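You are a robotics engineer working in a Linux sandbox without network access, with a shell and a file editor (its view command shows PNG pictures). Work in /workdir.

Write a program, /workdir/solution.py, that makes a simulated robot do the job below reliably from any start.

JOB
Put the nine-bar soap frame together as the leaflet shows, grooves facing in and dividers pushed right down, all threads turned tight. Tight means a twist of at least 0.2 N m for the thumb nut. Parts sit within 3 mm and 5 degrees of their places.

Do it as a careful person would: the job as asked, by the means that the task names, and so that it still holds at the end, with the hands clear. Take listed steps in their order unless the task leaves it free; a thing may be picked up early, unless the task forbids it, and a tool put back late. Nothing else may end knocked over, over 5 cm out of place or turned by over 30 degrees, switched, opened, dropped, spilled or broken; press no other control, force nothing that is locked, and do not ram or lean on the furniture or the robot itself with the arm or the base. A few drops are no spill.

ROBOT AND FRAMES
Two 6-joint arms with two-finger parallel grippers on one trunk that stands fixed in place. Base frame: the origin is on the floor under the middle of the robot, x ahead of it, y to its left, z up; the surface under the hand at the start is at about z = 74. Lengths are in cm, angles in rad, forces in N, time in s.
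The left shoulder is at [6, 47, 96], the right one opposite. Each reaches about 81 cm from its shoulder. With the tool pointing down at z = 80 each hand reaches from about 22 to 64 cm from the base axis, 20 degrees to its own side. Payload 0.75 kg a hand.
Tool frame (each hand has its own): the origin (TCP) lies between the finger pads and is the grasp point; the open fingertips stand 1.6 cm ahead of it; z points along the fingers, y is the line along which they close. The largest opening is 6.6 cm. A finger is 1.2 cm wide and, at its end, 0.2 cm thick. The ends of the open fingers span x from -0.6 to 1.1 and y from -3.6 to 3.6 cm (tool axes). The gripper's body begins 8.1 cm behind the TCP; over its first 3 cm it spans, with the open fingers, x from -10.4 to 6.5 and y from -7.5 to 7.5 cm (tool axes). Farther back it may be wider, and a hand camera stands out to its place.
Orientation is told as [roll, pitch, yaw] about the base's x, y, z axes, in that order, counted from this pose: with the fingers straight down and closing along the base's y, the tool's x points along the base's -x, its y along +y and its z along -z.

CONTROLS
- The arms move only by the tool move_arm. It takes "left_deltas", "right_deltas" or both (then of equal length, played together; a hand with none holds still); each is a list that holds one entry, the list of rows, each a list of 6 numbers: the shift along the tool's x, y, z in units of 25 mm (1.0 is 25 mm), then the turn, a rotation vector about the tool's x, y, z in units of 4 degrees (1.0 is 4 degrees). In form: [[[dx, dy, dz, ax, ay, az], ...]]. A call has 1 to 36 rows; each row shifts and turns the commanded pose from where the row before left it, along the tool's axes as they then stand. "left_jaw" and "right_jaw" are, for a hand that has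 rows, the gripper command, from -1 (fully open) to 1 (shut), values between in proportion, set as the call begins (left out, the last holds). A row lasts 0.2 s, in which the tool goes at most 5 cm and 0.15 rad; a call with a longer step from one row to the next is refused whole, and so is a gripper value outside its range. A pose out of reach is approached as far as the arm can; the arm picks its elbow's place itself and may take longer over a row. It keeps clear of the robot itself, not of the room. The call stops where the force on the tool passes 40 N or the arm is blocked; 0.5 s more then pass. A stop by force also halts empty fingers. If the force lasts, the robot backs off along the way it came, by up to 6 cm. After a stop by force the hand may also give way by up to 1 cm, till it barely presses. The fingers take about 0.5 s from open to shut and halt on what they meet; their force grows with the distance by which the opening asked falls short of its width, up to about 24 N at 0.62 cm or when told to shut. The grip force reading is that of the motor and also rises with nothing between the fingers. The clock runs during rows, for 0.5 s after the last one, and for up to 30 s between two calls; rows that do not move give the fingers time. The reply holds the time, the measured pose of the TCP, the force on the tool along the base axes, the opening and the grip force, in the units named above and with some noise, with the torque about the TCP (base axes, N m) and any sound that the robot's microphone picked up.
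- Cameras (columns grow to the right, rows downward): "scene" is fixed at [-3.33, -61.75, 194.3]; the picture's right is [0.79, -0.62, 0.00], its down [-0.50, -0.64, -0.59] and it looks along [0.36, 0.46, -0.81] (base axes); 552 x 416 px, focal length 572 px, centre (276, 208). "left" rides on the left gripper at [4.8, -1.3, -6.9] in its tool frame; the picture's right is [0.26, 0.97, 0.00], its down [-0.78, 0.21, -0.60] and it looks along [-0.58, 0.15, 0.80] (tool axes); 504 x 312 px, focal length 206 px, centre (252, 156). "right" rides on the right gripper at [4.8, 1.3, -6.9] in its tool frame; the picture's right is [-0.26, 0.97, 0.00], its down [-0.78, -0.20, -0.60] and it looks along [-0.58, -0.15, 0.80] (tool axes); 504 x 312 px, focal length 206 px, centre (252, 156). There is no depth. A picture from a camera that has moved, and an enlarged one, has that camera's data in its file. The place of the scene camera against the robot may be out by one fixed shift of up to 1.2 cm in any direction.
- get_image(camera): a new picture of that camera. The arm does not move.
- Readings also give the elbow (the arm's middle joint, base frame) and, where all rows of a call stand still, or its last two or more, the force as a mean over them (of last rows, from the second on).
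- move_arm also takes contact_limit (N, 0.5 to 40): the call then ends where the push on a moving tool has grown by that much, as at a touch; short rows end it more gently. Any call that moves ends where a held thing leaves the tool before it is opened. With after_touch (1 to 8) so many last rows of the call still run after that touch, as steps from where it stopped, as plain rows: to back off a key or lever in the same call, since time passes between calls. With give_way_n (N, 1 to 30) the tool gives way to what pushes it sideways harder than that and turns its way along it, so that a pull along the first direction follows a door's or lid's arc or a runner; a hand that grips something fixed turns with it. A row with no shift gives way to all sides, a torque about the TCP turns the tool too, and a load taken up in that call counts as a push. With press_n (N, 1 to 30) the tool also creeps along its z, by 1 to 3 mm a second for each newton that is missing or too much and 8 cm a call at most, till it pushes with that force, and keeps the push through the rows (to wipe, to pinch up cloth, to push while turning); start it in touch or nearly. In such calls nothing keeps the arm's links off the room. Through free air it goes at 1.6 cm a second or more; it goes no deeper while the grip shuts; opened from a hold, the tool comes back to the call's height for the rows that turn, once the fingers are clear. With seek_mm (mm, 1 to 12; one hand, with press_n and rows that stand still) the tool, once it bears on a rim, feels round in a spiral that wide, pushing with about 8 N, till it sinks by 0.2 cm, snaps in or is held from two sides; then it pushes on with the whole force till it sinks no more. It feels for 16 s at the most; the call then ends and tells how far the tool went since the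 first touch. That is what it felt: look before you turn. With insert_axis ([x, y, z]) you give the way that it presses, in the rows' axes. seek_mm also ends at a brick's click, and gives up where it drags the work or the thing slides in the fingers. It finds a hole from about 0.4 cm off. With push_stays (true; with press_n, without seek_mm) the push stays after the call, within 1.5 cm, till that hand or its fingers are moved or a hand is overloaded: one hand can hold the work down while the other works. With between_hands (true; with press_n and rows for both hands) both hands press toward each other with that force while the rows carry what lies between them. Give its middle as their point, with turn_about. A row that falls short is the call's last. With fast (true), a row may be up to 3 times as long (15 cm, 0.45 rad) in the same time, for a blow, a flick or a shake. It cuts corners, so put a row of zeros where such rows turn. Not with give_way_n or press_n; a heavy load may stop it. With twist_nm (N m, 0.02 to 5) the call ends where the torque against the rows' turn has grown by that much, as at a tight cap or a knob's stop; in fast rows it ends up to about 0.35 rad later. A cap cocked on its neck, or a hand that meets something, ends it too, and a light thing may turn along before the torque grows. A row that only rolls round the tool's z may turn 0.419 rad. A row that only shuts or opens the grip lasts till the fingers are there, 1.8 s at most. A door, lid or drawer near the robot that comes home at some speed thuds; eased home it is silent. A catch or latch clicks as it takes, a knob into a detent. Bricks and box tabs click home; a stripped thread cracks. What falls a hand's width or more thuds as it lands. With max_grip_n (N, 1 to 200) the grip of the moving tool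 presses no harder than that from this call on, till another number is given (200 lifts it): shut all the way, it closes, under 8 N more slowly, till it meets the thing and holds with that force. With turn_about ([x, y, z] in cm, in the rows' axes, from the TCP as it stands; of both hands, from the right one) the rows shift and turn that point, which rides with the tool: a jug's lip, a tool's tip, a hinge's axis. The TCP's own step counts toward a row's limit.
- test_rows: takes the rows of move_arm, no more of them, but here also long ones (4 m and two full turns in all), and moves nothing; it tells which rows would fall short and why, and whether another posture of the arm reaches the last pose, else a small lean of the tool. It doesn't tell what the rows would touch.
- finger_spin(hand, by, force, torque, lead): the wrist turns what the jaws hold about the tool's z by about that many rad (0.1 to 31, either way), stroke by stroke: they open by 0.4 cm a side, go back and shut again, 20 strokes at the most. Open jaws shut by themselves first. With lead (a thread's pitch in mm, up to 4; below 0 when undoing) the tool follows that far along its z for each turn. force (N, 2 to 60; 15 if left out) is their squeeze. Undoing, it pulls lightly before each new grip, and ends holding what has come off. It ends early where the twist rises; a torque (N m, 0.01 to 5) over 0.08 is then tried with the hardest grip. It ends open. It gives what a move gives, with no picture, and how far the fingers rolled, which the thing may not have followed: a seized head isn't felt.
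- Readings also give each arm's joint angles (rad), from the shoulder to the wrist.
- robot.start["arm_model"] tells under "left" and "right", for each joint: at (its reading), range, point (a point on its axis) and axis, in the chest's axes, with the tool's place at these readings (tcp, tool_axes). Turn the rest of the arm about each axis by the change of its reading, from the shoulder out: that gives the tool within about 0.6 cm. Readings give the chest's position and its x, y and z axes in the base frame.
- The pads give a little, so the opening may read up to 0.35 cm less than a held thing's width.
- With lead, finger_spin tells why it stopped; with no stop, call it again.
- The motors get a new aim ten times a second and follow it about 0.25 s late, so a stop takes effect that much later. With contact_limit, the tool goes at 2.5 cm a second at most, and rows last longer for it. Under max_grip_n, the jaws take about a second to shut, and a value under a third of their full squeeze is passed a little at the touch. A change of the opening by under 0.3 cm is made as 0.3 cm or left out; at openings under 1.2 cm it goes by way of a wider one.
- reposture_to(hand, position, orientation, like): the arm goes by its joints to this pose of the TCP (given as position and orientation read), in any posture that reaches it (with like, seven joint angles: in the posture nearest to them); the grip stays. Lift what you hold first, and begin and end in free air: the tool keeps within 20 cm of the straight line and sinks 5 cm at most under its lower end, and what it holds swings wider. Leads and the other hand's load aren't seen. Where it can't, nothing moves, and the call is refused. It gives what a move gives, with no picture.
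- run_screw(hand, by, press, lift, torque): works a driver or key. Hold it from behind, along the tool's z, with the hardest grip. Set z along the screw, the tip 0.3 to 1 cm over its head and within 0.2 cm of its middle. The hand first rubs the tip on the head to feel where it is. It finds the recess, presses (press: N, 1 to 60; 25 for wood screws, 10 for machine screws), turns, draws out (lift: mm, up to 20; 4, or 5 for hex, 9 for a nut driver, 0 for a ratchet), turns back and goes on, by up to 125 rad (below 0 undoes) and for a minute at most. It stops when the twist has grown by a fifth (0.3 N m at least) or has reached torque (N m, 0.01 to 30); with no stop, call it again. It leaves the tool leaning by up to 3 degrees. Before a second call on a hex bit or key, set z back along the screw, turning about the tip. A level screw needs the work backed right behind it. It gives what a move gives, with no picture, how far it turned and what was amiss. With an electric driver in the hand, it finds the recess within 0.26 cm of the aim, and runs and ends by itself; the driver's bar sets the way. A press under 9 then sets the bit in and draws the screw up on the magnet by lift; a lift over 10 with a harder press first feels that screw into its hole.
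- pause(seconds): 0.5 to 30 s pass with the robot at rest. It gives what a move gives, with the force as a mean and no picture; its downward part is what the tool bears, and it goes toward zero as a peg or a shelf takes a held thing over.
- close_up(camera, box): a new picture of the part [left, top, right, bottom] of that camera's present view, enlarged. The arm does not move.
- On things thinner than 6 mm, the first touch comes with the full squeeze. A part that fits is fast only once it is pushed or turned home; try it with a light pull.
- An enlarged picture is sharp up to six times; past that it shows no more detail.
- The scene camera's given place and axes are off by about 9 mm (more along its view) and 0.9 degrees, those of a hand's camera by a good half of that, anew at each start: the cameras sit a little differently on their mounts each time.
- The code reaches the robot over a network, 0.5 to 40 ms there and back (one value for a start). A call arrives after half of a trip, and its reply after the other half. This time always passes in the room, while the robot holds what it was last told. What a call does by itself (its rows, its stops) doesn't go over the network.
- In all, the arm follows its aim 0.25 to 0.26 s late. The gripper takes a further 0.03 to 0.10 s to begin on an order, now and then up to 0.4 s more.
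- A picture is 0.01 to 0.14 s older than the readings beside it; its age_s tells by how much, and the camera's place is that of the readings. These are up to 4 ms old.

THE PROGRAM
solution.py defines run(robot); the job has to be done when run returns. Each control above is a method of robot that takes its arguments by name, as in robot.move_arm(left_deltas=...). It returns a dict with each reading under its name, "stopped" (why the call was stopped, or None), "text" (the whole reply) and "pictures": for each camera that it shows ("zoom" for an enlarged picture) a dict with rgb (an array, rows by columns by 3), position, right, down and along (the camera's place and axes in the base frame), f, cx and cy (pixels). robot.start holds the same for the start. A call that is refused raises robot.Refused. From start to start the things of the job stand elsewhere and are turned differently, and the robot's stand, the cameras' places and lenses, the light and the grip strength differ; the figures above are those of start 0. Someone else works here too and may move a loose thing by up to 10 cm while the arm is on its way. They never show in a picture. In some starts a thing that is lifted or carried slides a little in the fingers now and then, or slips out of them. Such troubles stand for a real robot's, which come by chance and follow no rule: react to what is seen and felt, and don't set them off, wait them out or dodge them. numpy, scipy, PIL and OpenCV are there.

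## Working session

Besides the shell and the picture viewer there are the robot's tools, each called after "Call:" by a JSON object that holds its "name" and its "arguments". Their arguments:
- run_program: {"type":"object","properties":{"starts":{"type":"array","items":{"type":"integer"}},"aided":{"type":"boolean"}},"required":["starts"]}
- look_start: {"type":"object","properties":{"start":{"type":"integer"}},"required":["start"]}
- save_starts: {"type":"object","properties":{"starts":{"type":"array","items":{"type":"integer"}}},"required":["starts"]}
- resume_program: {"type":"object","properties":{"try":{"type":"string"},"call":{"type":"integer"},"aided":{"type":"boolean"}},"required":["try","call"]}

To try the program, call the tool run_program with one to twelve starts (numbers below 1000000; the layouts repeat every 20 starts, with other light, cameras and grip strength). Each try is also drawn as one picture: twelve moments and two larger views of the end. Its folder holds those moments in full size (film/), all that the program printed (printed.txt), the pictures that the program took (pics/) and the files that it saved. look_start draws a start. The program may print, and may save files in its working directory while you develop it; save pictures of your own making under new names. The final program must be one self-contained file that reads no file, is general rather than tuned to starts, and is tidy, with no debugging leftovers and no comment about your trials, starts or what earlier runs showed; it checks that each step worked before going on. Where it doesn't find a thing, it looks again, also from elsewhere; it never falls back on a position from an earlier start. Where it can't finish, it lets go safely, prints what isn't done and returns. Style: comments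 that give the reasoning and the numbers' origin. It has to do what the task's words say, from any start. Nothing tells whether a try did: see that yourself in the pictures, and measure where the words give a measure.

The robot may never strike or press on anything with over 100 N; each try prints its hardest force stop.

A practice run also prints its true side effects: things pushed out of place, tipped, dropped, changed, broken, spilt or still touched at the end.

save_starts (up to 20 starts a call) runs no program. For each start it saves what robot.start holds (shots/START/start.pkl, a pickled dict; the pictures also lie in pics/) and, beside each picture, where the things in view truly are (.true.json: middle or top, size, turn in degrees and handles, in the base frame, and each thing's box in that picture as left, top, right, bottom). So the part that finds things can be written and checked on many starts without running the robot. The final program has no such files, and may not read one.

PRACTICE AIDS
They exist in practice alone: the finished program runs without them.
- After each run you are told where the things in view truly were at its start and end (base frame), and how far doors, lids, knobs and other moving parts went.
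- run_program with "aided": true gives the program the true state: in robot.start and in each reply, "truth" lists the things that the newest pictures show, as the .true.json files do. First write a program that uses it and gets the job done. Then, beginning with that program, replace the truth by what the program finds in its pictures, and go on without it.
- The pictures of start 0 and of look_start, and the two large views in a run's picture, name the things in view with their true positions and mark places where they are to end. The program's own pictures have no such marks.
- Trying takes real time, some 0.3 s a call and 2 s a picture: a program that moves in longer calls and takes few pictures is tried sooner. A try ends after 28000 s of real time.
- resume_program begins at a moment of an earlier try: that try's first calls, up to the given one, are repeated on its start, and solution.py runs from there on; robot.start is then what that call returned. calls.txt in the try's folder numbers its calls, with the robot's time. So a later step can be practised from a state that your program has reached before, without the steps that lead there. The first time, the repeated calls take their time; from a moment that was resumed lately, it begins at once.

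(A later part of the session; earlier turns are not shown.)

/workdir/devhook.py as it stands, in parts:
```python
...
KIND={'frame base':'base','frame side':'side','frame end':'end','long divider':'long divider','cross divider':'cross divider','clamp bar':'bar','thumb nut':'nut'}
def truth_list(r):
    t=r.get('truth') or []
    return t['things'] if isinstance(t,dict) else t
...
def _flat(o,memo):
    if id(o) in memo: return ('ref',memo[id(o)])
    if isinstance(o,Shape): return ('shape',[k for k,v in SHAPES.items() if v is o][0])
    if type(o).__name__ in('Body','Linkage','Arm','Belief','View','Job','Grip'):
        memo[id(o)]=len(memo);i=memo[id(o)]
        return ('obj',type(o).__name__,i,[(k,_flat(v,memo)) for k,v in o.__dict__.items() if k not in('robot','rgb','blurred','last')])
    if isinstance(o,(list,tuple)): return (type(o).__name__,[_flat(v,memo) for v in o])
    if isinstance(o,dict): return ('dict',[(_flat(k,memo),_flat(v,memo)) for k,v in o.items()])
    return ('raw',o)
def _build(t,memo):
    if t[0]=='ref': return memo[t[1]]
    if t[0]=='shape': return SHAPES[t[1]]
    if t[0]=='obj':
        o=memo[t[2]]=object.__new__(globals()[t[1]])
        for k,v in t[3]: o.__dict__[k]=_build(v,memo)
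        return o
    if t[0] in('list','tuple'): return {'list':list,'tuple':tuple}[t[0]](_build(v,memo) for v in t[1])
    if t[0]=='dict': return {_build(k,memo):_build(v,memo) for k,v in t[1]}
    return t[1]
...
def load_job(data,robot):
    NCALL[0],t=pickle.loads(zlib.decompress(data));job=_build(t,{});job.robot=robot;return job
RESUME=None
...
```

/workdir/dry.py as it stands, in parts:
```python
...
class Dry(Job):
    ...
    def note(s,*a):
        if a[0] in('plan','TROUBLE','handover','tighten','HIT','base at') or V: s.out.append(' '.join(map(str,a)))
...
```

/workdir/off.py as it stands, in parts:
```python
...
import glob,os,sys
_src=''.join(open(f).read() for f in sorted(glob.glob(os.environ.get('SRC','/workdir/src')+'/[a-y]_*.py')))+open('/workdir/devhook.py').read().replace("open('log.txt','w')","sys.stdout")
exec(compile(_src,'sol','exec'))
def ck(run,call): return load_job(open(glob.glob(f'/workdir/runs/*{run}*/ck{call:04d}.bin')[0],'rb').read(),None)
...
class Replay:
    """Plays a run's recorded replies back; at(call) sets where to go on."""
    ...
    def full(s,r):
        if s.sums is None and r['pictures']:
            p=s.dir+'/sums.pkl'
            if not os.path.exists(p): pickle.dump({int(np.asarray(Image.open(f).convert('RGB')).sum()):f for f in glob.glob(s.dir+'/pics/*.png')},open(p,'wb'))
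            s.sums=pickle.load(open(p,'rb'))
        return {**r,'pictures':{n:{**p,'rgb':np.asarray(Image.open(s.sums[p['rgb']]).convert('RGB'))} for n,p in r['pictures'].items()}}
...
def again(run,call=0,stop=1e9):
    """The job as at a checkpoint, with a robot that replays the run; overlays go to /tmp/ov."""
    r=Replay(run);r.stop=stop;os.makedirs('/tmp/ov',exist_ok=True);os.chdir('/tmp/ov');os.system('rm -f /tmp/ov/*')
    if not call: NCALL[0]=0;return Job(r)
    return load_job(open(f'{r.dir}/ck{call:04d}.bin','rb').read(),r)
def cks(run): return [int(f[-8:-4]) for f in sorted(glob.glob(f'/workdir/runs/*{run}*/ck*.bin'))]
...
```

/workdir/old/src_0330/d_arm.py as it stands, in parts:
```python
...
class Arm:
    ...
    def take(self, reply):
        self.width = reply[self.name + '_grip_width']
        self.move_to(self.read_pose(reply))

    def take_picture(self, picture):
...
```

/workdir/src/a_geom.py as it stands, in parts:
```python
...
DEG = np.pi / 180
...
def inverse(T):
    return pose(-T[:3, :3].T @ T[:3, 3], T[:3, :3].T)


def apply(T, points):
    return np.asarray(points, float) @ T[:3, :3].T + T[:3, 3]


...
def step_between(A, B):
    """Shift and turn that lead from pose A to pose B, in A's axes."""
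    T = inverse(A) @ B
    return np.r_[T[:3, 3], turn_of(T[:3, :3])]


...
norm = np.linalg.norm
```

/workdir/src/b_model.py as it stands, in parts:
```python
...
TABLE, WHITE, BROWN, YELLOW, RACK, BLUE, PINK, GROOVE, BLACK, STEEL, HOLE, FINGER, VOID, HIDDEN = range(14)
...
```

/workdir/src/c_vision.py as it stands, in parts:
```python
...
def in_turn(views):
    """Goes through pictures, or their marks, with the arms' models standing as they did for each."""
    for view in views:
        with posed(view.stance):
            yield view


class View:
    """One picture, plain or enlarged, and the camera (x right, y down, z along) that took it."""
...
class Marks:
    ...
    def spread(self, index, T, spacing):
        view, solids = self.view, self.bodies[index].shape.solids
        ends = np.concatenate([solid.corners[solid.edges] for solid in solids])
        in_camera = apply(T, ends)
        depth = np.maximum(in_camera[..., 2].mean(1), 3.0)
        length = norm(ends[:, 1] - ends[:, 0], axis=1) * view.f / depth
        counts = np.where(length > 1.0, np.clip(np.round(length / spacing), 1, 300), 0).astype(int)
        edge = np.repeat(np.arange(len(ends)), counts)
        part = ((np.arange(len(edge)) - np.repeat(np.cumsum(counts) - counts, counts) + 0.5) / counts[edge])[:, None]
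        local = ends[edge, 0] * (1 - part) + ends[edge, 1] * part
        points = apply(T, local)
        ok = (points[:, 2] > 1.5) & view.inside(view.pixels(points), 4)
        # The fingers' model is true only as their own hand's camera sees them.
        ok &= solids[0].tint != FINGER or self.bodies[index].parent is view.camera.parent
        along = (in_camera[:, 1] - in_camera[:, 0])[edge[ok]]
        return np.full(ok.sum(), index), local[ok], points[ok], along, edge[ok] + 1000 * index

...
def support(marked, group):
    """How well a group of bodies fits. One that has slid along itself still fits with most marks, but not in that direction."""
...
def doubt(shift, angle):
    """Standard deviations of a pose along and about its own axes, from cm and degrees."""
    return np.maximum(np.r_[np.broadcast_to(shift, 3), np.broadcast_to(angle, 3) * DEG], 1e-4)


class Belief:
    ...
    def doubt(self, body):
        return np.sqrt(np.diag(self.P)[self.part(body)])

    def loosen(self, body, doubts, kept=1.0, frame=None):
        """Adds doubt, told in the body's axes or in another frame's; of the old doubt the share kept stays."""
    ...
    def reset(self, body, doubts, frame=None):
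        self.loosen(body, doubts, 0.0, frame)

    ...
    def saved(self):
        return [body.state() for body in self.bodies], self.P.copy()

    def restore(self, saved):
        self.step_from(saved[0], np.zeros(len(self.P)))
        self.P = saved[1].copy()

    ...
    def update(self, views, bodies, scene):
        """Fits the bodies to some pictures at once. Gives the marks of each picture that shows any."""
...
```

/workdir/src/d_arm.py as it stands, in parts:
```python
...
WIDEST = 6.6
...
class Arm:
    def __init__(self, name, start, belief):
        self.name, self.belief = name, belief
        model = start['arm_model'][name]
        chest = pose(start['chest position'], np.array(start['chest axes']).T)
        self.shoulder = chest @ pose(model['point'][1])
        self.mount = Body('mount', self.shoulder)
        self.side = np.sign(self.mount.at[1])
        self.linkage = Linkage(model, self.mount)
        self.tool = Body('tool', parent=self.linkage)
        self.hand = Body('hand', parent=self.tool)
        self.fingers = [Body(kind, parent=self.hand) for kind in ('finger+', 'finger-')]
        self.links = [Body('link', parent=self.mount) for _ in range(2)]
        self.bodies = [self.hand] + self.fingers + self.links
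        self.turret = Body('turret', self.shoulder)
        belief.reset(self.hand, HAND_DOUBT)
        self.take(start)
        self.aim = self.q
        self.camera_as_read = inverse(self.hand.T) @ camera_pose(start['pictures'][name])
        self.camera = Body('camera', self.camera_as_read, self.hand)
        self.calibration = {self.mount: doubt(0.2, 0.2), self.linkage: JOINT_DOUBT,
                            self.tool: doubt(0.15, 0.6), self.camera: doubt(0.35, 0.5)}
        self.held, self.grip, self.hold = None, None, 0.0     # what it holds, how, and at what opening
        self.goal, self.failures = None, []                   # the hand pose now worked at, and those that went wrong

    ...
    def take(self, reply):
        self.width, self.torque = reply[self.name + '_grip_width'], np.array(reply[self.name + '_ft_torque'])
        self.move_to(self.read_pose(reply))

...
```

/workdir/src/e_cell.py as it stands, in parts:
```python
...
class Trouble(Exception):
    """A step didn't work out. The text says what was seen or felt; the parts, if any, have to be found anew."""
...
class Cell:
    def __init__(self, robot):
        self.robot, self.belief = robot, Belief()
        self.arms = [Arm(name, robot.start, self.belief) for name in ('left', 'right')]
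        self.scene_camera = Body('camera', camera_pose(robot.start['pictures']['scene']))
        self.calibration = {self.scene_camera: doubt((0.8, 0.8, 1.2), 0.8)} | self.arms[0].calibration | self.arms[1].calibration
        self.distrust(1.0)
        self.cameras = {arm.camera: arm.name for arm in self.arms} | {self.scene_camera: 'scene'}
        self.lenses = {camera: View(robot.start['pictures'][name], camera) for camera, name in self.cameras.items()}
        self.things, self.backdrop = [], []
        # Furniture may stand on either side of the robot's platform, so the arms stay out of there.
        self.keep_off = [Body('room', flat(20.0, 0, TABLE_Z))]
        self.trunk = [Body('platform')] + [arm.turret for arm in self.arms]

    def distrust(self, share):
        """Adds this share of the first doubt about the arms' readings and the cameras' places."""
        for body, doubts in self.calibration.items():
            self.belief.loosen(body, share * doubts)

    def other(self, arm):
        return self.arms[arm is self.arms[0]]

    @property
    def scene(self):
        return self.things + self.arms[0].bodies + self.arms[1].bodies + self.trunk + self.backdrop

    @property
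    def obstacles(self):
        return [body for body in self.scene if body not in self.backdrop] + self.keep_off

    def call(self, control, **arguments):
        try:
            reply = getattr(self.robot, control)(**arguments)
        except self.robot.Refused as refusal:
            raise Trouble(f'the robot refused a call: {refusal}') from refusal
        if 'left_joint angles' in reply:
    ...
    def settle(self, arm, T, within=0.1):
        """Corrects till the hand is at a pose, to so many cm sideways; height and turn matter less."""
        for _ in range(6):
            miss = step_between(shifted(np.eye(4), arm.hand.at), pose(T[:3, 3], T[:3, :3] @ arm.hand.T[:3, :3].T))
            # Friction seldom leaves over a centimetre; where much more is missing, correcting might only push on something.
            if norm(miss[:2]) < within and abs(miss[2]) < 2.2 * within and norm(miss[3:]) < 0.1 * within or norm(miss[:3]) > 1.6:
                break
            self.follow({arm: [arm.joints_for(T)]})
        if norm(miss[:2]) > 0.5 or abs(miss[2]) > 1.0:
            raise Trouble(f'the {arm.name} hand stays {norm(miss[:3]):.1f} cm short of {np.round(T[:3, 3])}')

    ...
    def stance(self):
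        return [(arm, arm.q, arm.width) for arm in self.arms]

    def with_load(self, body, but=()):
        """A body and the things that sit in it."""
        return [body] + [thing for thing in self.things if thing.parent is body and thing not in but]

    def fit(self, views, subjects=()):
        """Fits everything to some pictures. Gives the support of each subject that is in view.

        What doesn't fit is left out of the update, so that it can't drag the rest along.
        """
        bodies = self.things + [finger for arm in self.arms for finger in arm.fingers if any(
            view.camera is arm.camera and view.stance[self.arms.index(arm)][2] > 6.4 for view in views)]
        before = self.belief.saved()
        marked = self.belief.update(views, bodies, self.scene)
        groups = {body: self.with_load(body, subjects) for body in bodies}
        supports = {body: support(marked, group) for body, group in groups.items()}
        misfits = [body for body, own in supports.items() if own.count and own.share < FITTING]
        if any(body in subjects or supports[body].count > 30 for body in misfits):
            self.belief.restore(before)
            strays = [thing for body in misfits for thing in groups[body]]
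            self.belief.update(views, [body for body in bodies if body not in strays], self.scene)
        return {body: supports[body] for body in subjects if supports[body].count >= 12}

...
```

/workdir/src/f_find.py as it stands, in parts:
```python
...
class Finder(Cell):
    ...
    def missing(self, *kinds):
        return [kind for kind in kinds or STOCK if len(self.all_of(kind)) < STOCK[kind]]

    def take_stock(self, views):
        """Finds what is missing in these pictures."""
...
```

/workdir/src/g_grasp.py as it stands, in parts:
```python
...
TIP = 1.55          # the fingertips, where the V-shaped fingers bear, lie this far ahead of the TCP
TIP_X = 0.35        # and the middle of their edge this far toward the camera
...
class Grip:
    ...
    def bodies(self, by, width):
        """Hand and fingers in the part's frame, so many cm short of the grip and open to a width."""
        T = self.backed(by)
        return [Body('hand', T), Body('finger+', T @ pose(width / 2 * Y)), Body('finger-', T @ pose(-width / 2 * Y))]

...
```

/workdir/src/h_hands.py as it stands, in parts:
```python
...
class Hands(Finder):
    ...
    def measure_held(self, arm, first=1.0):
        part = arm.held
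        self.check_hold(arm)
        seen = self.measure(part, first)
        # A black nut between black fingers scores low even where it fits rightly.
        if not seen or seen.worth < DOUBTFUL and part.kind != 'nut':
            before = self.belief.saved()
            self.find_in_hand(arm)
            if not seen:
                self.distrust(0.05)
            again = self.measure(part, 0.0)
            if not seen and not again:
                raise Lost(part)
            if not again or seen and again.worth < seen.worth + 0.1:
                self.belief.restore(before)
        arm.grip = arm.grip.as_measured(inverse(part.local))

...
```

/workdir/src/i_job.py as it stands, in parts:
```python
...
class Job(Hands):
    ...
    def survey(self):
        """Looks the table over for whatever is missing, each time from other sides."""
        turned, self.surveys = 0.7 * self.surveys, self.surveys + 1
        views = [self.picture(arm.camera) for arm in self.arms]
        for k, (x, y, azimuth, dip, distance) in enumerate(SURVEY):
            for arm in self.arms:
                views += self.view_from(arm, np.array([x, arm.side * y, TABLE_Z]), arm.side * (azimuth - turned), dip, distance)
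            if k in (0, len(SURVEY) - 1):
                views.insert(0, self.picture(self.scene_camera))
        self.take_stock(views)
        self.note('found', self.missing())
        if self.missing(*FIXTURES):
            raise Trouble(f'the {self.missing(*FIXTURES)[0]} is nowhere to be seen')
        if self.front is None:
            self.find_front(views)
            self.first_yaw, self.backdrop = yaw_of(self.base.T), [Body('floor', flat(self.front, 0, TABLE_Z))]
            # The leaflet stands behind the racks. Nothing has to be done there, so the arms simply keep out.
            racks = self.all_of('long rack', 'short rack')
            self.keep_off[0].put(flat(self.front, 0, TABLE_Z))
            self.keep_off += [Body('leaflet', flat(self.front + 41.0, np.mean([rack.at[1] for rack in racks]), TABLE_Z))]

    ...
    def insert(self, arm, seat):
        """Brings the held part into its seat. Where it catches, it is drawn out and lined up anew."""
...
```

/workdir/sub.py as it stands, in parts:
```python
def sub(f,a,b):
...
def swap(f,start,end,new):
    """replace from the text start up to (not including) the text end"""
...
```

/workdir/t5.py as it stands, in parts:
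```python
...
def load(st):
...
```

View /workdir/view/a.png

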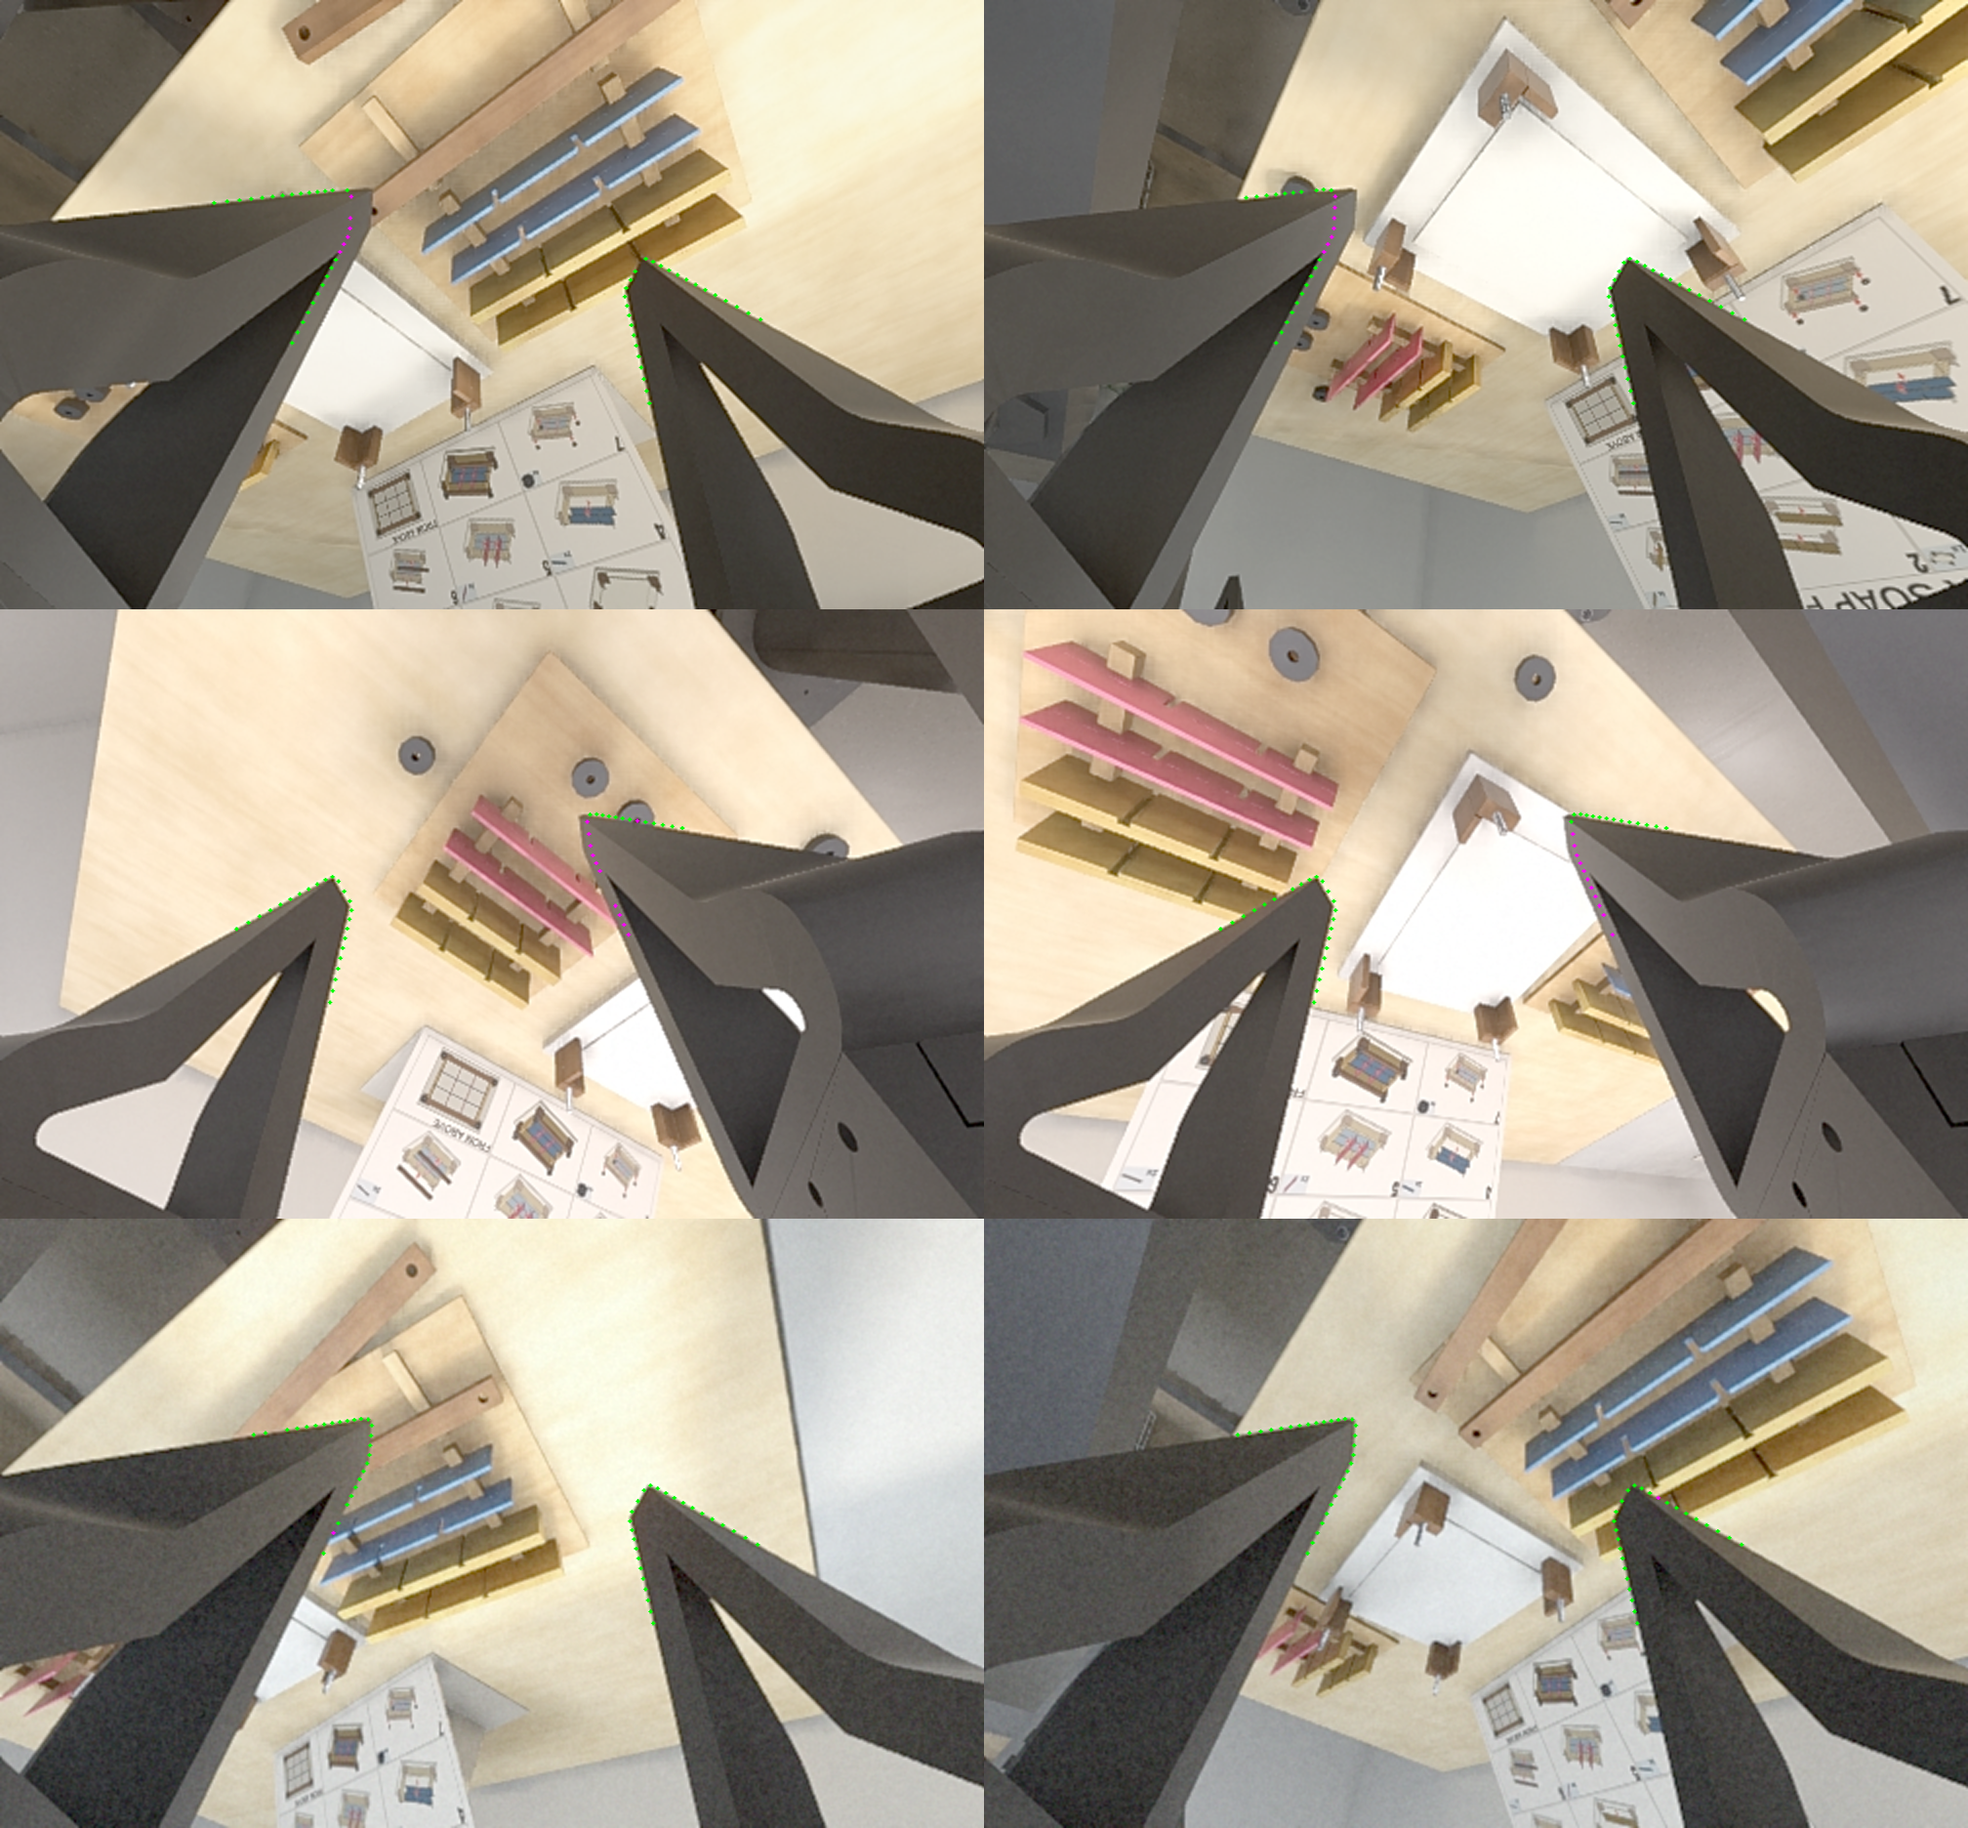

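```bash
cd /workdir && cat > t17.py <<'E'
import sys; sys.path.insert(0,'/workdir')
from off import *
errs=[];dl=[];sheet=[]
def tips(a): return apply(inverse(a.camera.local),np.array([[TIP_X,3.3,TIP],[TIP_X,-3.3,TIP]]))
for d in sorted(glob.glob('/workdir/runs/03[1457]_start*')):
    run=d.split('/')[-1];c=cks(run)
    if not c or not os.path.exists(d+'/replies.pkl'): continue
    r=Replay(run)
    if 'start' not in r.log: continue
    try: old=ck(run,c[-1])
    except Exception: continue
    j=Job(r);s=''
    for a,o in zip(j.arms,old.arms):
        es=[e for n,e in r.log.items() if n!='start' and n<=c[0] and e[1]=='get_image' and e[2]['camera']==a.name][:5]
        ps=[r.full(e[3])['pictures'][a.name] for e in es]
        light=np.max([p['rgb'] for p in ps],axis=0).astype(np.float32)
        floor=float(sys.argv[1])*np.percentile(light.mean(-1),80)
        v=View({**ps[0],'rgb':np.maximum(light,floor)},a.camera,j.stance())
        j.belief.reset(a.camera,doubt((0.3,0.3,0.6),0.5))
        m=j.belief.update([v],a.fingers,a.fingers)
        dd=(tips(a)-tips(o)).mean(0);dl.append(dd)
        errs.append(step_between(o.camera_as_read,o.camera.local))
        s+=f' | {m[0].count} {m[0].hit.mean():.2f} {dd} {floor:.0f}'
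    print(run,s)
errs=np.array(errs);dl=np.array(dl);print(errs[:,:3].std(0),errs[:,3:].std(0)/DEG,np.abs(errs[:,:3]).max(0));print(np.median(dl,0),np.median(np.abs(dl),0))
E
OPENBLAS_NUM_THREADS=1 python3 t17.py 0.35
```

```text
031_start120  | 51 1.00 [-0.01  0.01  0.02] 67 | 59 1.00 [ 0.01 -0.01  0.  ] 64
031_start122  | 55 1.00 [-0.    0.   -0.01] 80 | 54 1.00 [-0. -0. -0.] 74
031_start123  | 50 1.00 [-0.   -0.   -0.01] 66 | 53 1.00 [0.01 0.01 0.  ] 67
031_start128  | 65 1.00 [-0.   -0.01  0.02] 81 | 58 1.00 [0.   0.   0.01] 67
031_start129  | 51 1.00 [-0.01 -0.    0.01] 75 | 55 1.00 [-0. -0. -0.] 70
031_start132  | 60 1.00 [-0.    0.01  0.01] 74 | 51 1.00 [0.   0.   0.01] 67
031_start133  | 59 1.00 [-0.  0.  0.] 76 | 58 1.00 [ 0.   -0.   -0.01] 86
031_start135  | 60 1.00 [-0.    0.01 -0.01] 66 | 59 1.00 [ 0.01 -0.   -0.  ] 67
031_start136  | 55 1.00 [-0.    0.   -0.01] 68 | 54 1.00 [ 0.    0.01 -0.  ] 65
031_start137  | 55 1.00 [-0.01 -0.    0.01] 81 | 59 1.00 [ 0.02  0.01 -0.01] 79
031_start138  | 47 1.00 [-0.    0.    0.01] 69 | 63 1.00 [ 0. -0.  0.] 77
031_start139  | 56 1.00 [ 0.  0. -0.] 74 | 52 1.00 [0. 0. 0.] 65
034_start180  | 61 1.00 [-0.01  0.   -0.  ] 80 | 51 1.00 [0.01 0.   0.02] 76
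034_start181  | 59 1.00 [-0.    0.   -0.01] 86 | 60 1.00 [ 0.01 -0.    0.01] 66
034_start183  | 50 1.00 [-0.    0.01 -0.02] 64 | 53 1.00 [0.01 0.01 0.  ] 67
034_start184  | 50 1.00 [-0.    0.01 -0.02] 80 | 50 1.00 [-0.21 -0.11  0.48] 85
034_start185  | 58 1.00 [-0.   -0.    0.01] 70 | 51 1.00 [ 0. -0.  0.] 82
034_start186  | 48 1.00 [ 0.    0.01 -0.01] 62 | 65 1.00 [ 0.   -0.    0.01] 70
034_start187  | 54 1.00 [-0.    0.01 -0.01] 83 | 65 1.00 [ 0.   -0.01 -0.01] 68
034_start188  | 51 1.00 [ 0.    0.   -0.02] 61 | 50 1.00 [ 0.    0.01 -0.01] 61
034_start189  | 55 1.00 [0.01 0.   0.01] 68 | 50 1.00 [-0.    0.01 -0.01] 66
034_start192  | 59 1.00 [-0.01  0.   -0.01] 79 | 60 1.00 [ 0.   -0.01  0.  ] 70
034_start194  | 51 1.00 [-0.    0.   -0.03] 83 | 54 1.00 [0.01 0.01 0.01] 77
034_start197  | 47 1.00 [0.   0.01 0.01] 60 | 62 1.00 [0.   0.   0.01] 60
035_start200  | 53 1.00 [ 0.    0.02 -0.01] 66 | 61 1.00 [ 0.01 -0.01  0.01] 63
035_start202  | 59 1.00 [-0.    0.01 -0.01] 72 | 57 1.00 [0.   0.   0.01] 76
035_start209  | 58 1.00 [-0. -0.  0.] 59 | 58 1.00 [0. 0. 0.] 66
035_start210  | 58 1.00 [-0.01 -0.    0.01] 80 | 50 1.00 [ 0.01  0.01 -0.03] 75
035_start211  | 50 1.00 [ 0.01  0.   -0.  ] 82 | 61 1.00 [ 0.01 -0.    0.01] 68
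035_start212  | 55 1.00 [ 0. -0. -0.] 83 | 50 0.98 [ 0.01 -0.01  0.  ] 75
035_start213  | 61 1.00 [-0.    0.   -0.01] 70 | 59 1.00 [ 0.01 -0.    0.01] 74
035_start214  | 55 1.00 [ 0.    0.01 -0.03] 65 | 56 1.00 [ 0.01 -0.   -0.01] 67
035_start215  | 63 1.00 [-0.01  0.    0.01] 79 | 60 1.00 [ 0.   -0.   -0.01] 51
035_start216  | 55 1.00 [-0.01 -0.   -0.  ] 78 | 51 1.00 [ 0.01 -0.   -0.01] 60
035_start218  | 55 1.00 [-0.01  0.    0.02] 79 | 54 1.00 [ 0.  0. -0.] 83
035_start219  | 57 1.00 [-0.   -0.01 -0.01] 84 | 50 1.00 [ 0.01 -0.   -0.  ] 66
037_start220  | 51 1.00 [ 0.01 -0.01 -0.02] 76 | 55 1.00 [-0.   -0.01  0.02] 76
037_start221  | 53 1.00 [-0.  0.  0.] 78 | 55 1.00 [-0.    0.   -0.02] 65
037_start223  | 53 1.00 [-0.01  0.01 -0.01] 87 | 56 1.00 [0.   0.01 0.  ] 81
037_start224  | 54 1.00 [ 0.27 -0.14  0.67] 83 | 63 1.00 [ 0.01 -0.01  0.01] 69
037_start225  | 55 1.00 [-0.    0.01 -0.  ] 79 | 53 1.00 [ 0.   -0.    0.01] 75
037_start226  | 55 1.00 [-0.01 -0.   -0.  ] 83 | 54 1.00 [ 0.01  0.02 -0.02] 76
037_start227  | 59 1.00 [ 0.01  0.   -0.01] 81 | 54 1.00 [ 0.  0. -0.] 74
037_start228  | 65 1.00 [-0.01  0.01  0.  ] 78 | 60 1.00 [0.   0.   0.01] 80
037_start229  | 54 1.00 [-0.    0.01 -0.01] 86 | 52 1.00 [-0.    0.01 -0.02] 65
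037_start232  | 54 1.00 [-0.    0.01  0.  ] 79 | 54 1.00 [0.01 0.   0.01] 77
037_start233  | 56 1.00 [-0.   -0.    0.01] 72 | 58 1.00 [-0.   -0.01 -0.01] 70
037_start237  | 50 1.00 [-0.    0.01 -0.03] 66 | 55 1.00 [-0.   -0.01 -0.02] 75
[0.26 0.29 0.59] [0.33 0.39 0.3 ] [0.75 0.95 1.31]
[ 0.  0. -0.] [0.   0.   0.01]
```

```bash
cd /workdir && cat > /tmp/p.py <<'E'
import pickle,numpy as np,glob
np.set_printoptions(precision=1,suppress=True,linewidth=200)
F=[];S=[]
for d in sorted(glob.glob('runs/03[57]_start*')):
    f=open(d+'/replies.pkl','rb');R=[]
    try:
        while 1: R.append(pickle.load(f))
    except EOFError: pass
    for i,(n,c,a,r) in enumerate(R):
        if c!='move_arm': continue
        for h in('left','right'):
            if h+'_deltas' in a:
                z=r[h+'_position'][2];w=r[h+'_grip_width'];rows=len(a[h+'_deltas'][0])
                if z>88: F.append(r[h+'_wrist_force'])
                elif r[h+'_grasp_force']<3 and rows==4 and h+'_jaw' not in a and not a.get('fast'): S.append((r[h+'_wrist_force'][2],d[5:],n,z,w))
F=np.array(F);print(len(F),np.percentile(F[:,2],[0.1,1,10,50,90,99,99.9]))
s=np.array([x[0] for x in S]);print(len(s),np.percentile(s,[0.1,1,10,50,90,99,99.9]))
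for x in sorted(S,key=lambda x:-x[0])[:45]: print(x)
E
python3 - < /tmp/p.py; cat sub.py; cat build.sh
```

```text
1836 [-4.2 -3.7 -2.3 -0.7  1.2  2.7  3.5]
1319 [-3.  -2.3 -1.6 -0.6  0.5 11.1 27.6]
(30.1, '037_start224', 717, 75.87, 3.29)
(27.6, '037_start224', 607, 75.61, 3.5)
(27.6, '037_start224', 732, 76.28, 3.25)
(27.5, '037_start224', 673, 75.72, 3.16)
(27.4, '037_start224', 593, 75.6, 3.16)
(26.5, '037_start224', 760, 75.72, 3.19)
(26.0, '037_start224', 718, 75.87, 3.29)
(25.7, '037_start224', 746, 76.21, 3.22)
(21.9, '037_start224', 716, 75.88, 3.32)
(16.2, '037_start224', 715, 75.87, 3.29)
(12.8, '037_start224', 714, 75.92, 3.32)
(12.3, '035_start219', 390, 76.46, 3.38)
(11.5, '037_start224', 747, 76.22, 3.25)
(11.2, '037_start224', 594, 75.62, 3.29)
(10.7, '035_start219', 394, 76.49, 3.47)
(10.5, '037_start224', 713, 75.91, 3.32)
(9.5, '037_start224', 733, 76.3, 3.35)
(9.4, '037_start224', 674, 75.73, 3.25)
(9.1, '035_start219', 393, 76.46, 3.47)
(8.1, '035_start219', 391, 76.45, 3.47)
(8.0, '035_start219', 392, 76.46, 3.46)
(6.9, '035_start219', 389, 76.48, 3.36)
(6.4, '037_start224', 761, 75.73, 3.32)
(5.4, '037_start224', 781, 75.96, 3.44)
(5.0, '037_start224', 700, 76.01, 3.38)
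(3.6, '037_start224', 608, 75.61, 3.41)
(2.2, '037_start224', 687, 75.8, 3.47)
(1.7, '035_start200', 853, 84.25, 4.01)
(1.7, '035_start200', 939, 84.17, 4.0)
(1.7, '037_start226', 587, 77.02, 4.0)
(1.6, '035_start200', 27, 76.27, 4.0)
(1.6, '035_start218', 886, 85.05, 3.99)
(1.6, '037_start229', 353, 78.84, 1.7)
(1.5, '035_start209', 1109, 84.19, 4.0)
(1.5, '037_start220', 790, 84.04, 3.95)
(1.5, '037_start223', 152, 79.48, 2.52)
(1.4, '037_start229', 1078, 84.24, 4.06)
(1.3, '035_start200', 903, 84.39, 4.01)
(1.3, '037_start220', 964, 84.36, 3.95)
(1.3, '037_start229', 999, 84.34, 4.03)
(1.3, '037_start229', 1025, 84.35, 3.96)
(1.2, '035_start200', 901, 84.32, 4.01)
(1.2, '035_start219', 119, 79.3, 2.46)
(1.2, '037_start227', 758, 84.64, 3.96)
(1.1, '035_start218', 977, 84.53, 4.03)
def sub(f,a,b):
    f='/workdir/'+(f if f.endswith('.py') else __import__('glob').glob(f'/workdir/src/{f}_*')[0][9:]); s=open(f).read(); assert s.count(a)==1,(f,s.count(a),a[:80]); open(f,'w').write(s.replace(a,b))
def swap(f,start,end,new):
    """replace from the text start up to (not including) the text end"""
    f='/workdir/'+(f if f.endswith('.py') else __import__('glob').glob(f'/workdir/src/{f}_*')[0][9:]); s=open(f).read(); assert s.count(start)==1,(f,s.count(start),start)
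    i=s.index(start); j=len(s) if end is None else s.index(end,i+1); open(f,'w').write(s[:i]+new+s[j:])
#!/bin/sh
# build.sh [extra files]: src modules plus the given files -> solution.py
cat src/[a-y]_*.py "$@" > solution.py && python3 -m py_compile solution.py
```

```bash
cd /workdir && cat > /tmp/p.py <<'E'
from sub import *
sub('d',"self.tool: doubt(0.15, 0.6), self.camera: doubt(0.35, 0.5)}","self.tool: doubt(0.15, 0.6), self.camera: doubt((0.3, 0.3, 0.6), 0.5)}")
sub('d',"""        self.width, self.torque = reply[self.name + '_grip_width'], np.array(reply[self.name + '_ft_torque'])
""","""        self.width = reply[self.name + '_grip_width']
        self.force, self.torque = (np.array(reply[self.name + name]) for name in ('_wrist_force', '_ft_torque'))
""")
sub('e',"""        self.distrust(1.0)
""","""        self.outlines = {}
        self.distrust(1.0)
""")
sub('e',"""            self.belief.loosen(body, share * doubts)

""","""            self.belief.loosen(body, share * doubts)
        for arm, view in self.outlines.items():
            self.belief.update([view], arm.fingers, arm.fingers)

    def trace_fingers(self, arm, views):
        \"\"\"Places a hand's camera by the outline of the open fingers, from pictures taken at several places.

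        The fingers stay put while all else moves, so the lightest of the pictures has them dark on light all round.
        Their ribs, which could pass for the outline, have under 0.35 of the table's brightness and are evened out.
        \"\"\"
        own = [view for view in views if view.camera is arm.camera]
        outline, lightest = copy.copy(own[-1]), np.max([view.rgb for view in own], axis=0)
        outline.rgb = np.maximum(lightest, 0.35 * np.percentile(lightest.mean(-1), 80))
        if support(self.belief.update([outline], arm.fingers, arm.fingers), arm.fingers).share < 0.9:
            raise Trouble(f'the {arm.name} camera does not show the outline of its fingers')
        self.outlines[arm] = outline

""")
sub('e',"""        bodies = self.things + [finger for arm in self.arms for finger in arm.fingers if any(
            view.camera is arm.camera and view.stance[self.arms.index(arm)][2] > 6.4 for view in views)]
        before = self.belief.saved()
        marked = self.belief.update(views, bodies, self.scene)
        groups = {body: self.with_load(body, subjects) for body in bodies}
""","""        before = self.belief.saved()
        marked = self.belief.update(views, self.things, self.scene)
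        groups = {body: self.with_load(body, subjects) for body in self.things}
""")
sub('e',"[body for body in bodies if body not in strays]","[body for body in self.things if body not in strays]")
sub('c',"""        # The fingers' model is true only as their own hand's camera sees them.
        ok &= solids[0].tint != FINGER or self.bodies[index].parent is view.camera.parent
""","")
sub('e',"""            # Friction seldom leaves over a centimetre; where much more is missing, correcting might only push on something.
            if norm(miss[:2]) < within and abs(miss[2]) < 2.2 * within and norm(miss[3:]) < 0.1 * within or norm(miss[:3]) > 1.6:
                break
""","""            there = norm(miss[:2]) < within and abs(miss[2]) < 2.2 * within and norm(miss[3:]) < 0.1 * within
            # Friction leaves about a centimetre and 4 N at the most. With much more, correcting would only push on something.
            if there or norm(miss[:3]) > 1.6 or arm.force[2] > 8.0 and miss[2] < 0:
                break
""")
sub('i',"""        self.take_stock(views)
        self.note('found', self.missing())
""","""        for arm in self.arms:
            if arm not in self.outlines:
                self.trace_fingers(arm, views)
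        self.take_stock(views)
        self.note('found', self.missing())
""")
sub('devhook.py',"[(k,_flat(v,memo)) for k,v in o.__dict__.items() if k not in('robot','rgb','blurred','last')]","[(k,_flat(v.astype(np.uint8) if k=='rgb' else v,memo)) for k,v in o.__dict__.items() if k not in('robot','blurred','last') and (k!='rgb' or o.stance)]")
sub('devhook.py',"for k,v in t[3]: o.__dict__[k]=_build(v,memo)","for k,v in t[3]: o.__dict__[k]=_build(v,memo).astype(np.float32) if k=='rgb' else _build(v,memo)")
sub('devhook.py',"job=_build(t,{});job.robot=robot;return job","job=_build(t,{});job.robot=robot;job.__dict__.setdefault('outlines',{});return job")
E
python3 - < /tmp/p.py; grep -n "fingers" src/*.py | grep -v "#" | cut -c1-170; cat dry.py | head -70
```

```text
src/d_arm.py:88:        self.fingers = [Body(kind, parent=self.hand) for kind in ('finger+', 'finger-')]
src/d_arm.py:90:        self.bodies = [self.hand] + self.fingers + self.links
src/d_arm.py:131:        """Sets the models of hand, links and fingers to these readings."""
src/d_arm.py:136:        for finger, side in zip(self.fingers, (1, -1)):
src/d_arm.py:164:            movers = [self.hand] + self.fingers + ([self.held] if self.held and loaded else [])
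src/e_cell.py:53:            self.belief.update([view], arm.fingers, arm.fingers)
src/e_cell.py:55:    def trace_fingers(self, arm, views):
src/e_cell.py:56:        """Places a hand's camera by the outline of the open fingers, from pictures taken at several places.
src/e_cell.py:58:        The fingers stay put while all else moves, so the lightest of the pictures has them dark on light all round.
src/e_cell.py:64:        if support(self.belief.update([outline], arm.fingers, arm.fingers), arm.fingers).share < 0.9:
src/e_cell.py:65:            raise Trouble(f'the {arm.name} camera does not show the outline of its fingers')
src/g_grasp.py:50:        """Hand and fingers in the part's frame, so many cm short of the grip and open to a width."""
src/h_hands.py:80:        arms = [body for arm in self.arms for body in (arm.fingers if arm.camera is camera else arm.bodies)]
src/h_hands.py:219:        """Brings the open fingers round a part, looking at it twice on the way."""
src/h_hands.py:242:            raise Trouble(f'the fingers shut to {arm.width:.1f} cm on the {part.kind}, which is {grip.width:.1f} cm thick')
src/h_hands.py:245:        """From now on the part rides with the hand. The fingers have centred it and turned it square to them."""
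src/h_hands.py:270:        """Opens the fingers a little, draws the hand clear and opens them fully."""
src/h_hands.py:316:            own = [Body(finger.kind, T @ finger.local) for finger in arm.fingers]
src/h_hands.py:336:        """The hand's pose that brings the held part's foot to T. How a plate rocks between the fingers is left alone."""
src/i_job.py:50:                self.trace_fingers(arm, views)
src/i_job.py:288:                raise Trouble(f'the {part.kind} has turned in the fingers so that it cannot be put in')
src/i_job.py:445:        A reading is good to about 0.03 N m. Between 0.25 and 0.6 N m, by the nut's angle, the fingers slip round it.
src/i_job.py:486:                    raise Trouble('the fingers came off the nut')
# kinematic dry run of the whole job on true layouts: dry.py [-v] layouts...
from off import *
import json
def truth_things(start):
    seen={}
    for c in ['scene','left','right']:
        for t in json.load(open(f'/workdir/shots/{start%20}/pics/000_{c}.true.json'))['things']: seen[(t['name'],tuple(t['centre']))]=t
    return list(seen.values())
def world(start):
    ts=[t for t in truth_things(start) if t['name'] in KIND];out=[];racks={}
    for rk,k in(('long rack','long divider'),('short rack','cross divider')):
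        ds=[t for t in ts if t['name']==k];m=np.mean([t['centre'] for t in ds],0)
        racks[rk]=Body(rk,flat(m[0],m[1],74,ds[0]['yaw']*DEG)@pose((0,.2,0)));out.append(racks[rk])
    for t in ts:
        k=KIND[t['name']];tilt=t['tilt']*DEG if t['tilt']!=180 else 0
        opts=[Body(k,flat(*t['centre'],t['yaw']*DEG+(np.pi if k in('side','end') else 0)+y)@rolled(k,s*tilt)) for s in(1,-1) for y in ((0,np.pi/2) if k=='nut' else (0,))]
        b=max(opts,key=lambda b:gap([b],list(racks.values()),True))
        if k in PLATES: b.hand_to(racks['long rack' if k in('side','long divider') else 'short rack'])
        out.append(b)
    return out
import off;off.PITCH=5.0;off.MOST_TRIES=12
class Dry(Job):
    def __init__(s,st):
        class R: start=pickle.load(open(f'/workdir/shots/{st%20}/start.pkl','rb'))
        super().__init__(R);s.surveys=9;s.last={};s.out=[];s.moves=0;s.touch=None
        for b in world(st): s.add(b,doubt(.01,.01))
        s.first_yaw=yaw_of(s.base.T);racks=s.all_of('long rack','short rack');s.front=s.all_of('short rack')[0].at[0]-19.9
        s.keep_off[0].put(flat(s.front,0,74));s.keep_off+=[Body('leaflet',flat(s.front+41,np.mean([r.at[1] for r in racks]),74))]
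    def note(s,*a):
        if a[0] in('plan','TROUBLE','handover','tighten','HIT','base at') or V: s.out.append(' '.join(map(str,a)))
    def checkpoint(s): pass
    def call(s,*a,**k): return {}
    def settle(s,arm,T,within=0): s.follow({arm:[arm.joints_for(T)]})
    def play(s,aims,widths=(),rest=1,fast=False):
        s.moves+=1
        for arm,w in dict(widths).items(): arm.stand(arm.q,w)
        for arm,own in aims.items():
            if own:
                arm.stand(own[-1],arm.width);arm.aim=own[-1]
            arm.torque=-.5*arm.hand.T[:3,2]
    def follow(s,paths,widths=(),fast=False):
        for arm,path in paths.items():
            g=min(arm.gap_at(q,[b for b in s.obstacles if b.kind!='nut' and not(arm.held and (b.kind.endswith('rack') or s.base in b.chain()))],dict(widths).get(arm),table=not arm.held) for q in path)
            if g<-.05 and len(paths)==1: s.note('HIT',round(g,1),sys._getframe(2).f_code.co_name,sys._getframe(3).f_code.co_name)
        super().follow(paths,widths,fast)
    def shut_on(s,arm,part,grip): arm.stand(arm.q,grip.width)
    def picture(s,*a): return None
    def fit(s,*a,**k): return {}
    def judge(s,*a): return Support(1,1,100)
    def orient(s,*a,**k): return True
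    def measure(s,*a): return Support(1,1,100)
    def survey(s): pass
V='-v' in sys.argv
if __name__=='__main__':
  for st in [int(a) for a in sys.argv[1:] if a[0]!='-']:
    t0=time.time();j=Dry(st);MOST_TRIES=12
    try: j.work()
    except Exception: j.out.append(traceback.format_exc()[-500:])
    costs=[l.split(' [')[0].split() for l in j.out if l.startswith('plan')]
    print(st,'done',j.progress(),'moves',j.moves,f'{time.time()-t0:.0f}s',j.base.at[:2],round(yaw_of(j.base.T)/DEG),'over',round(j.front-j.base.corners[:,0].min(),1),' '.join(c[1][0]+c[-3][0].upper()+c[-2]+('' if c[-1]=='True' else '>') for c in costs),flush=True)
    for l in dict.fromkeys(j.out):
        if V or l.startswith(('TROUBLE','HIT','Trace','handover')) or 'Error' in l: print('   ',l[:500 if 'Error' in l else 150])
```

```bash
cd /workdir && cat > /tmp/p.py <<'E'
from sub import *
swap('e',"        own = [view for view in views if view.camera is arm.camera]","        self.outlines[arm] = outline","""        own = [view for view in in_turn(views) if view.camera is arm.camera and arm.width > WIDEST - 0.1]
        outline, lightest, before = copy.copy(own[-1]), np.max([view.rgb for view in own], axis=0), self.belief.saved()
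        outline.rgb = np.maximum(lightest, 0.35 * np.percentile(lightest.mean(-1), 80))
        if support(self.belief.update([outline], arm.fingers, arm.fingers), arm.fingers).share < 0.85:
            self.belief.restore(before)
            raise Trouble(f'the {arm.name} camera does not show the outline of its fingers')
""")
E
python3 - < /tmp/p.py; cat > t18.py <<'E'
import sys; sys.path.insert(0,'/workdir')
from off import *
Cell.note=lambda *a:None;Cell.fit=_fit if False else Cell.fit
for run in sys.argv[1:]:
    t0=time.time();j=again(run)
    try: j.survey()
    except Done as e: print('done',e)
    s=''
    for a in j.arms: s+=f' | m{np.round(a.mount.at-a.shoulder[:3,3],2)} t{np.round(a.tool.local[:3,3],2)} c{np.round(a.camera.local[:3,3]-a.camera_as_read[:3,3],2)}'
    T=truth_list(Replay(run).log['start'][3]);errs=[]
    for b in j.things:
        ts=[t for t in T if KIND.get(t['name'])==b.kind]
        if ts: errs.append(min(norm(b.middle-t['centre']) for t in ts))
    print(run,j.missing(),s,np.sort(errs)[[len(errs)//2,-2,-1]],f'{time.time()-t0:.0f}s',flush=True)
E
(OPENBLAS_NUM_THREADS=1 python3 t18.py 037_start224 037_start220 037_start225 037_start233 > /tmp/a1 2>&1 & OPENBLAS_NUM_THREADS=1 python3 t18.py 034_start184 035_start209 037_start232 035_start212 > /tmp/a2 2>&1; wait); cat /tmp/a1 /tmp/a2
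```

```text
037_start224 []  | m[-0.05 -0.14  0.31] t[ 0.04 -0.    0.13] c[-0.04 -0.36 -0.2 ] | m[0.08 0.18 0.  ] t[-0.03 -0.02  0.05] c[-0.7  -0.04  0.43] [0.66 0.78 0.86] 31s
037_start220 []  | m[-0.02  0.15 -0.01] t[ 0.03 -0.04 -0.04] c[ 0.05  0.19 -0.8 ] | m[ 0.04 -0.13  0.14] t[-0.06  0.05  0.07] c[ 0.29 -0.31 -0.28] [0.72 0.96 1.08] 35s
037_start225 []  | m[ 0.03  0.13 -0.18] t[-0.02 -0.08  0.01] c[ 0.1  -0.34  0.12] | m[-0.04 -0.18  0.01] t[-0.01 -0.01  0.04] c[ 0.06  0.29 -0.42] [0.16 0.18 0.37] 29s
037_start233 []  | m[ 0.04 -0.15 -0.11] t[-0.06 -0.02 -0.02] c[ 0.06  0.12 -0.01] | m[-0.04  0.05  0.15] t[0.05 0.05 0.14] c[-0.37 -0.41  0.03] [0.72 0.88 0.88] 24s
034_start184 []  | m[-0.16 -0.15  0.09] t[ 0.01 -0.01 -0.02] c[ 0.59 -0.35 -0.41] | m[ 0.05  0.16 -0.07] t[-0.01  0.    0.04] c[ 0.39  0.99 -0.87] [0.72 0.87 0.87] 38s
035_start209 []  | m[-0.08  0.35  0.01] t[-0.02 -0.02 -0.  ] c[ 0.07 -0.09  0.35] | m[ 0.18 -0.27  0.09] t[-0.05  0.01  0.16] c[-0.01 -0.47  0.26] [0.75 0.81 0.96] 44s
037_start232 []  | m[0.03 0.04 0.03] t[-0.03 -0.05  0.12] c[1.1  0.19 0.2 ] | m[-0.04 -0.08 -0.05] t[ 0.02 -0.03 -0.01] c[ 0.12 -0.03 -0.36] [0.65 0.83 0.86] 32s
035_start212 []  | m[0.01 0.05 0.09] t[-0.03 -0.03  0.01] c[-0.11  0.24 -0.39] | m[-0.04 -0.1   0.02] t[-0.08  0.01  0.02] c[ 0.17 -0.12 -1.24] [0.75 0.91 0.95] 45s
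```

```bash
cd /workdir && cp -r src old/src_038 && ./build.sh devhook.py; df -h /workdir | tail -1
```

```text
/dev/vda        252G   13G   69G  16% /
```

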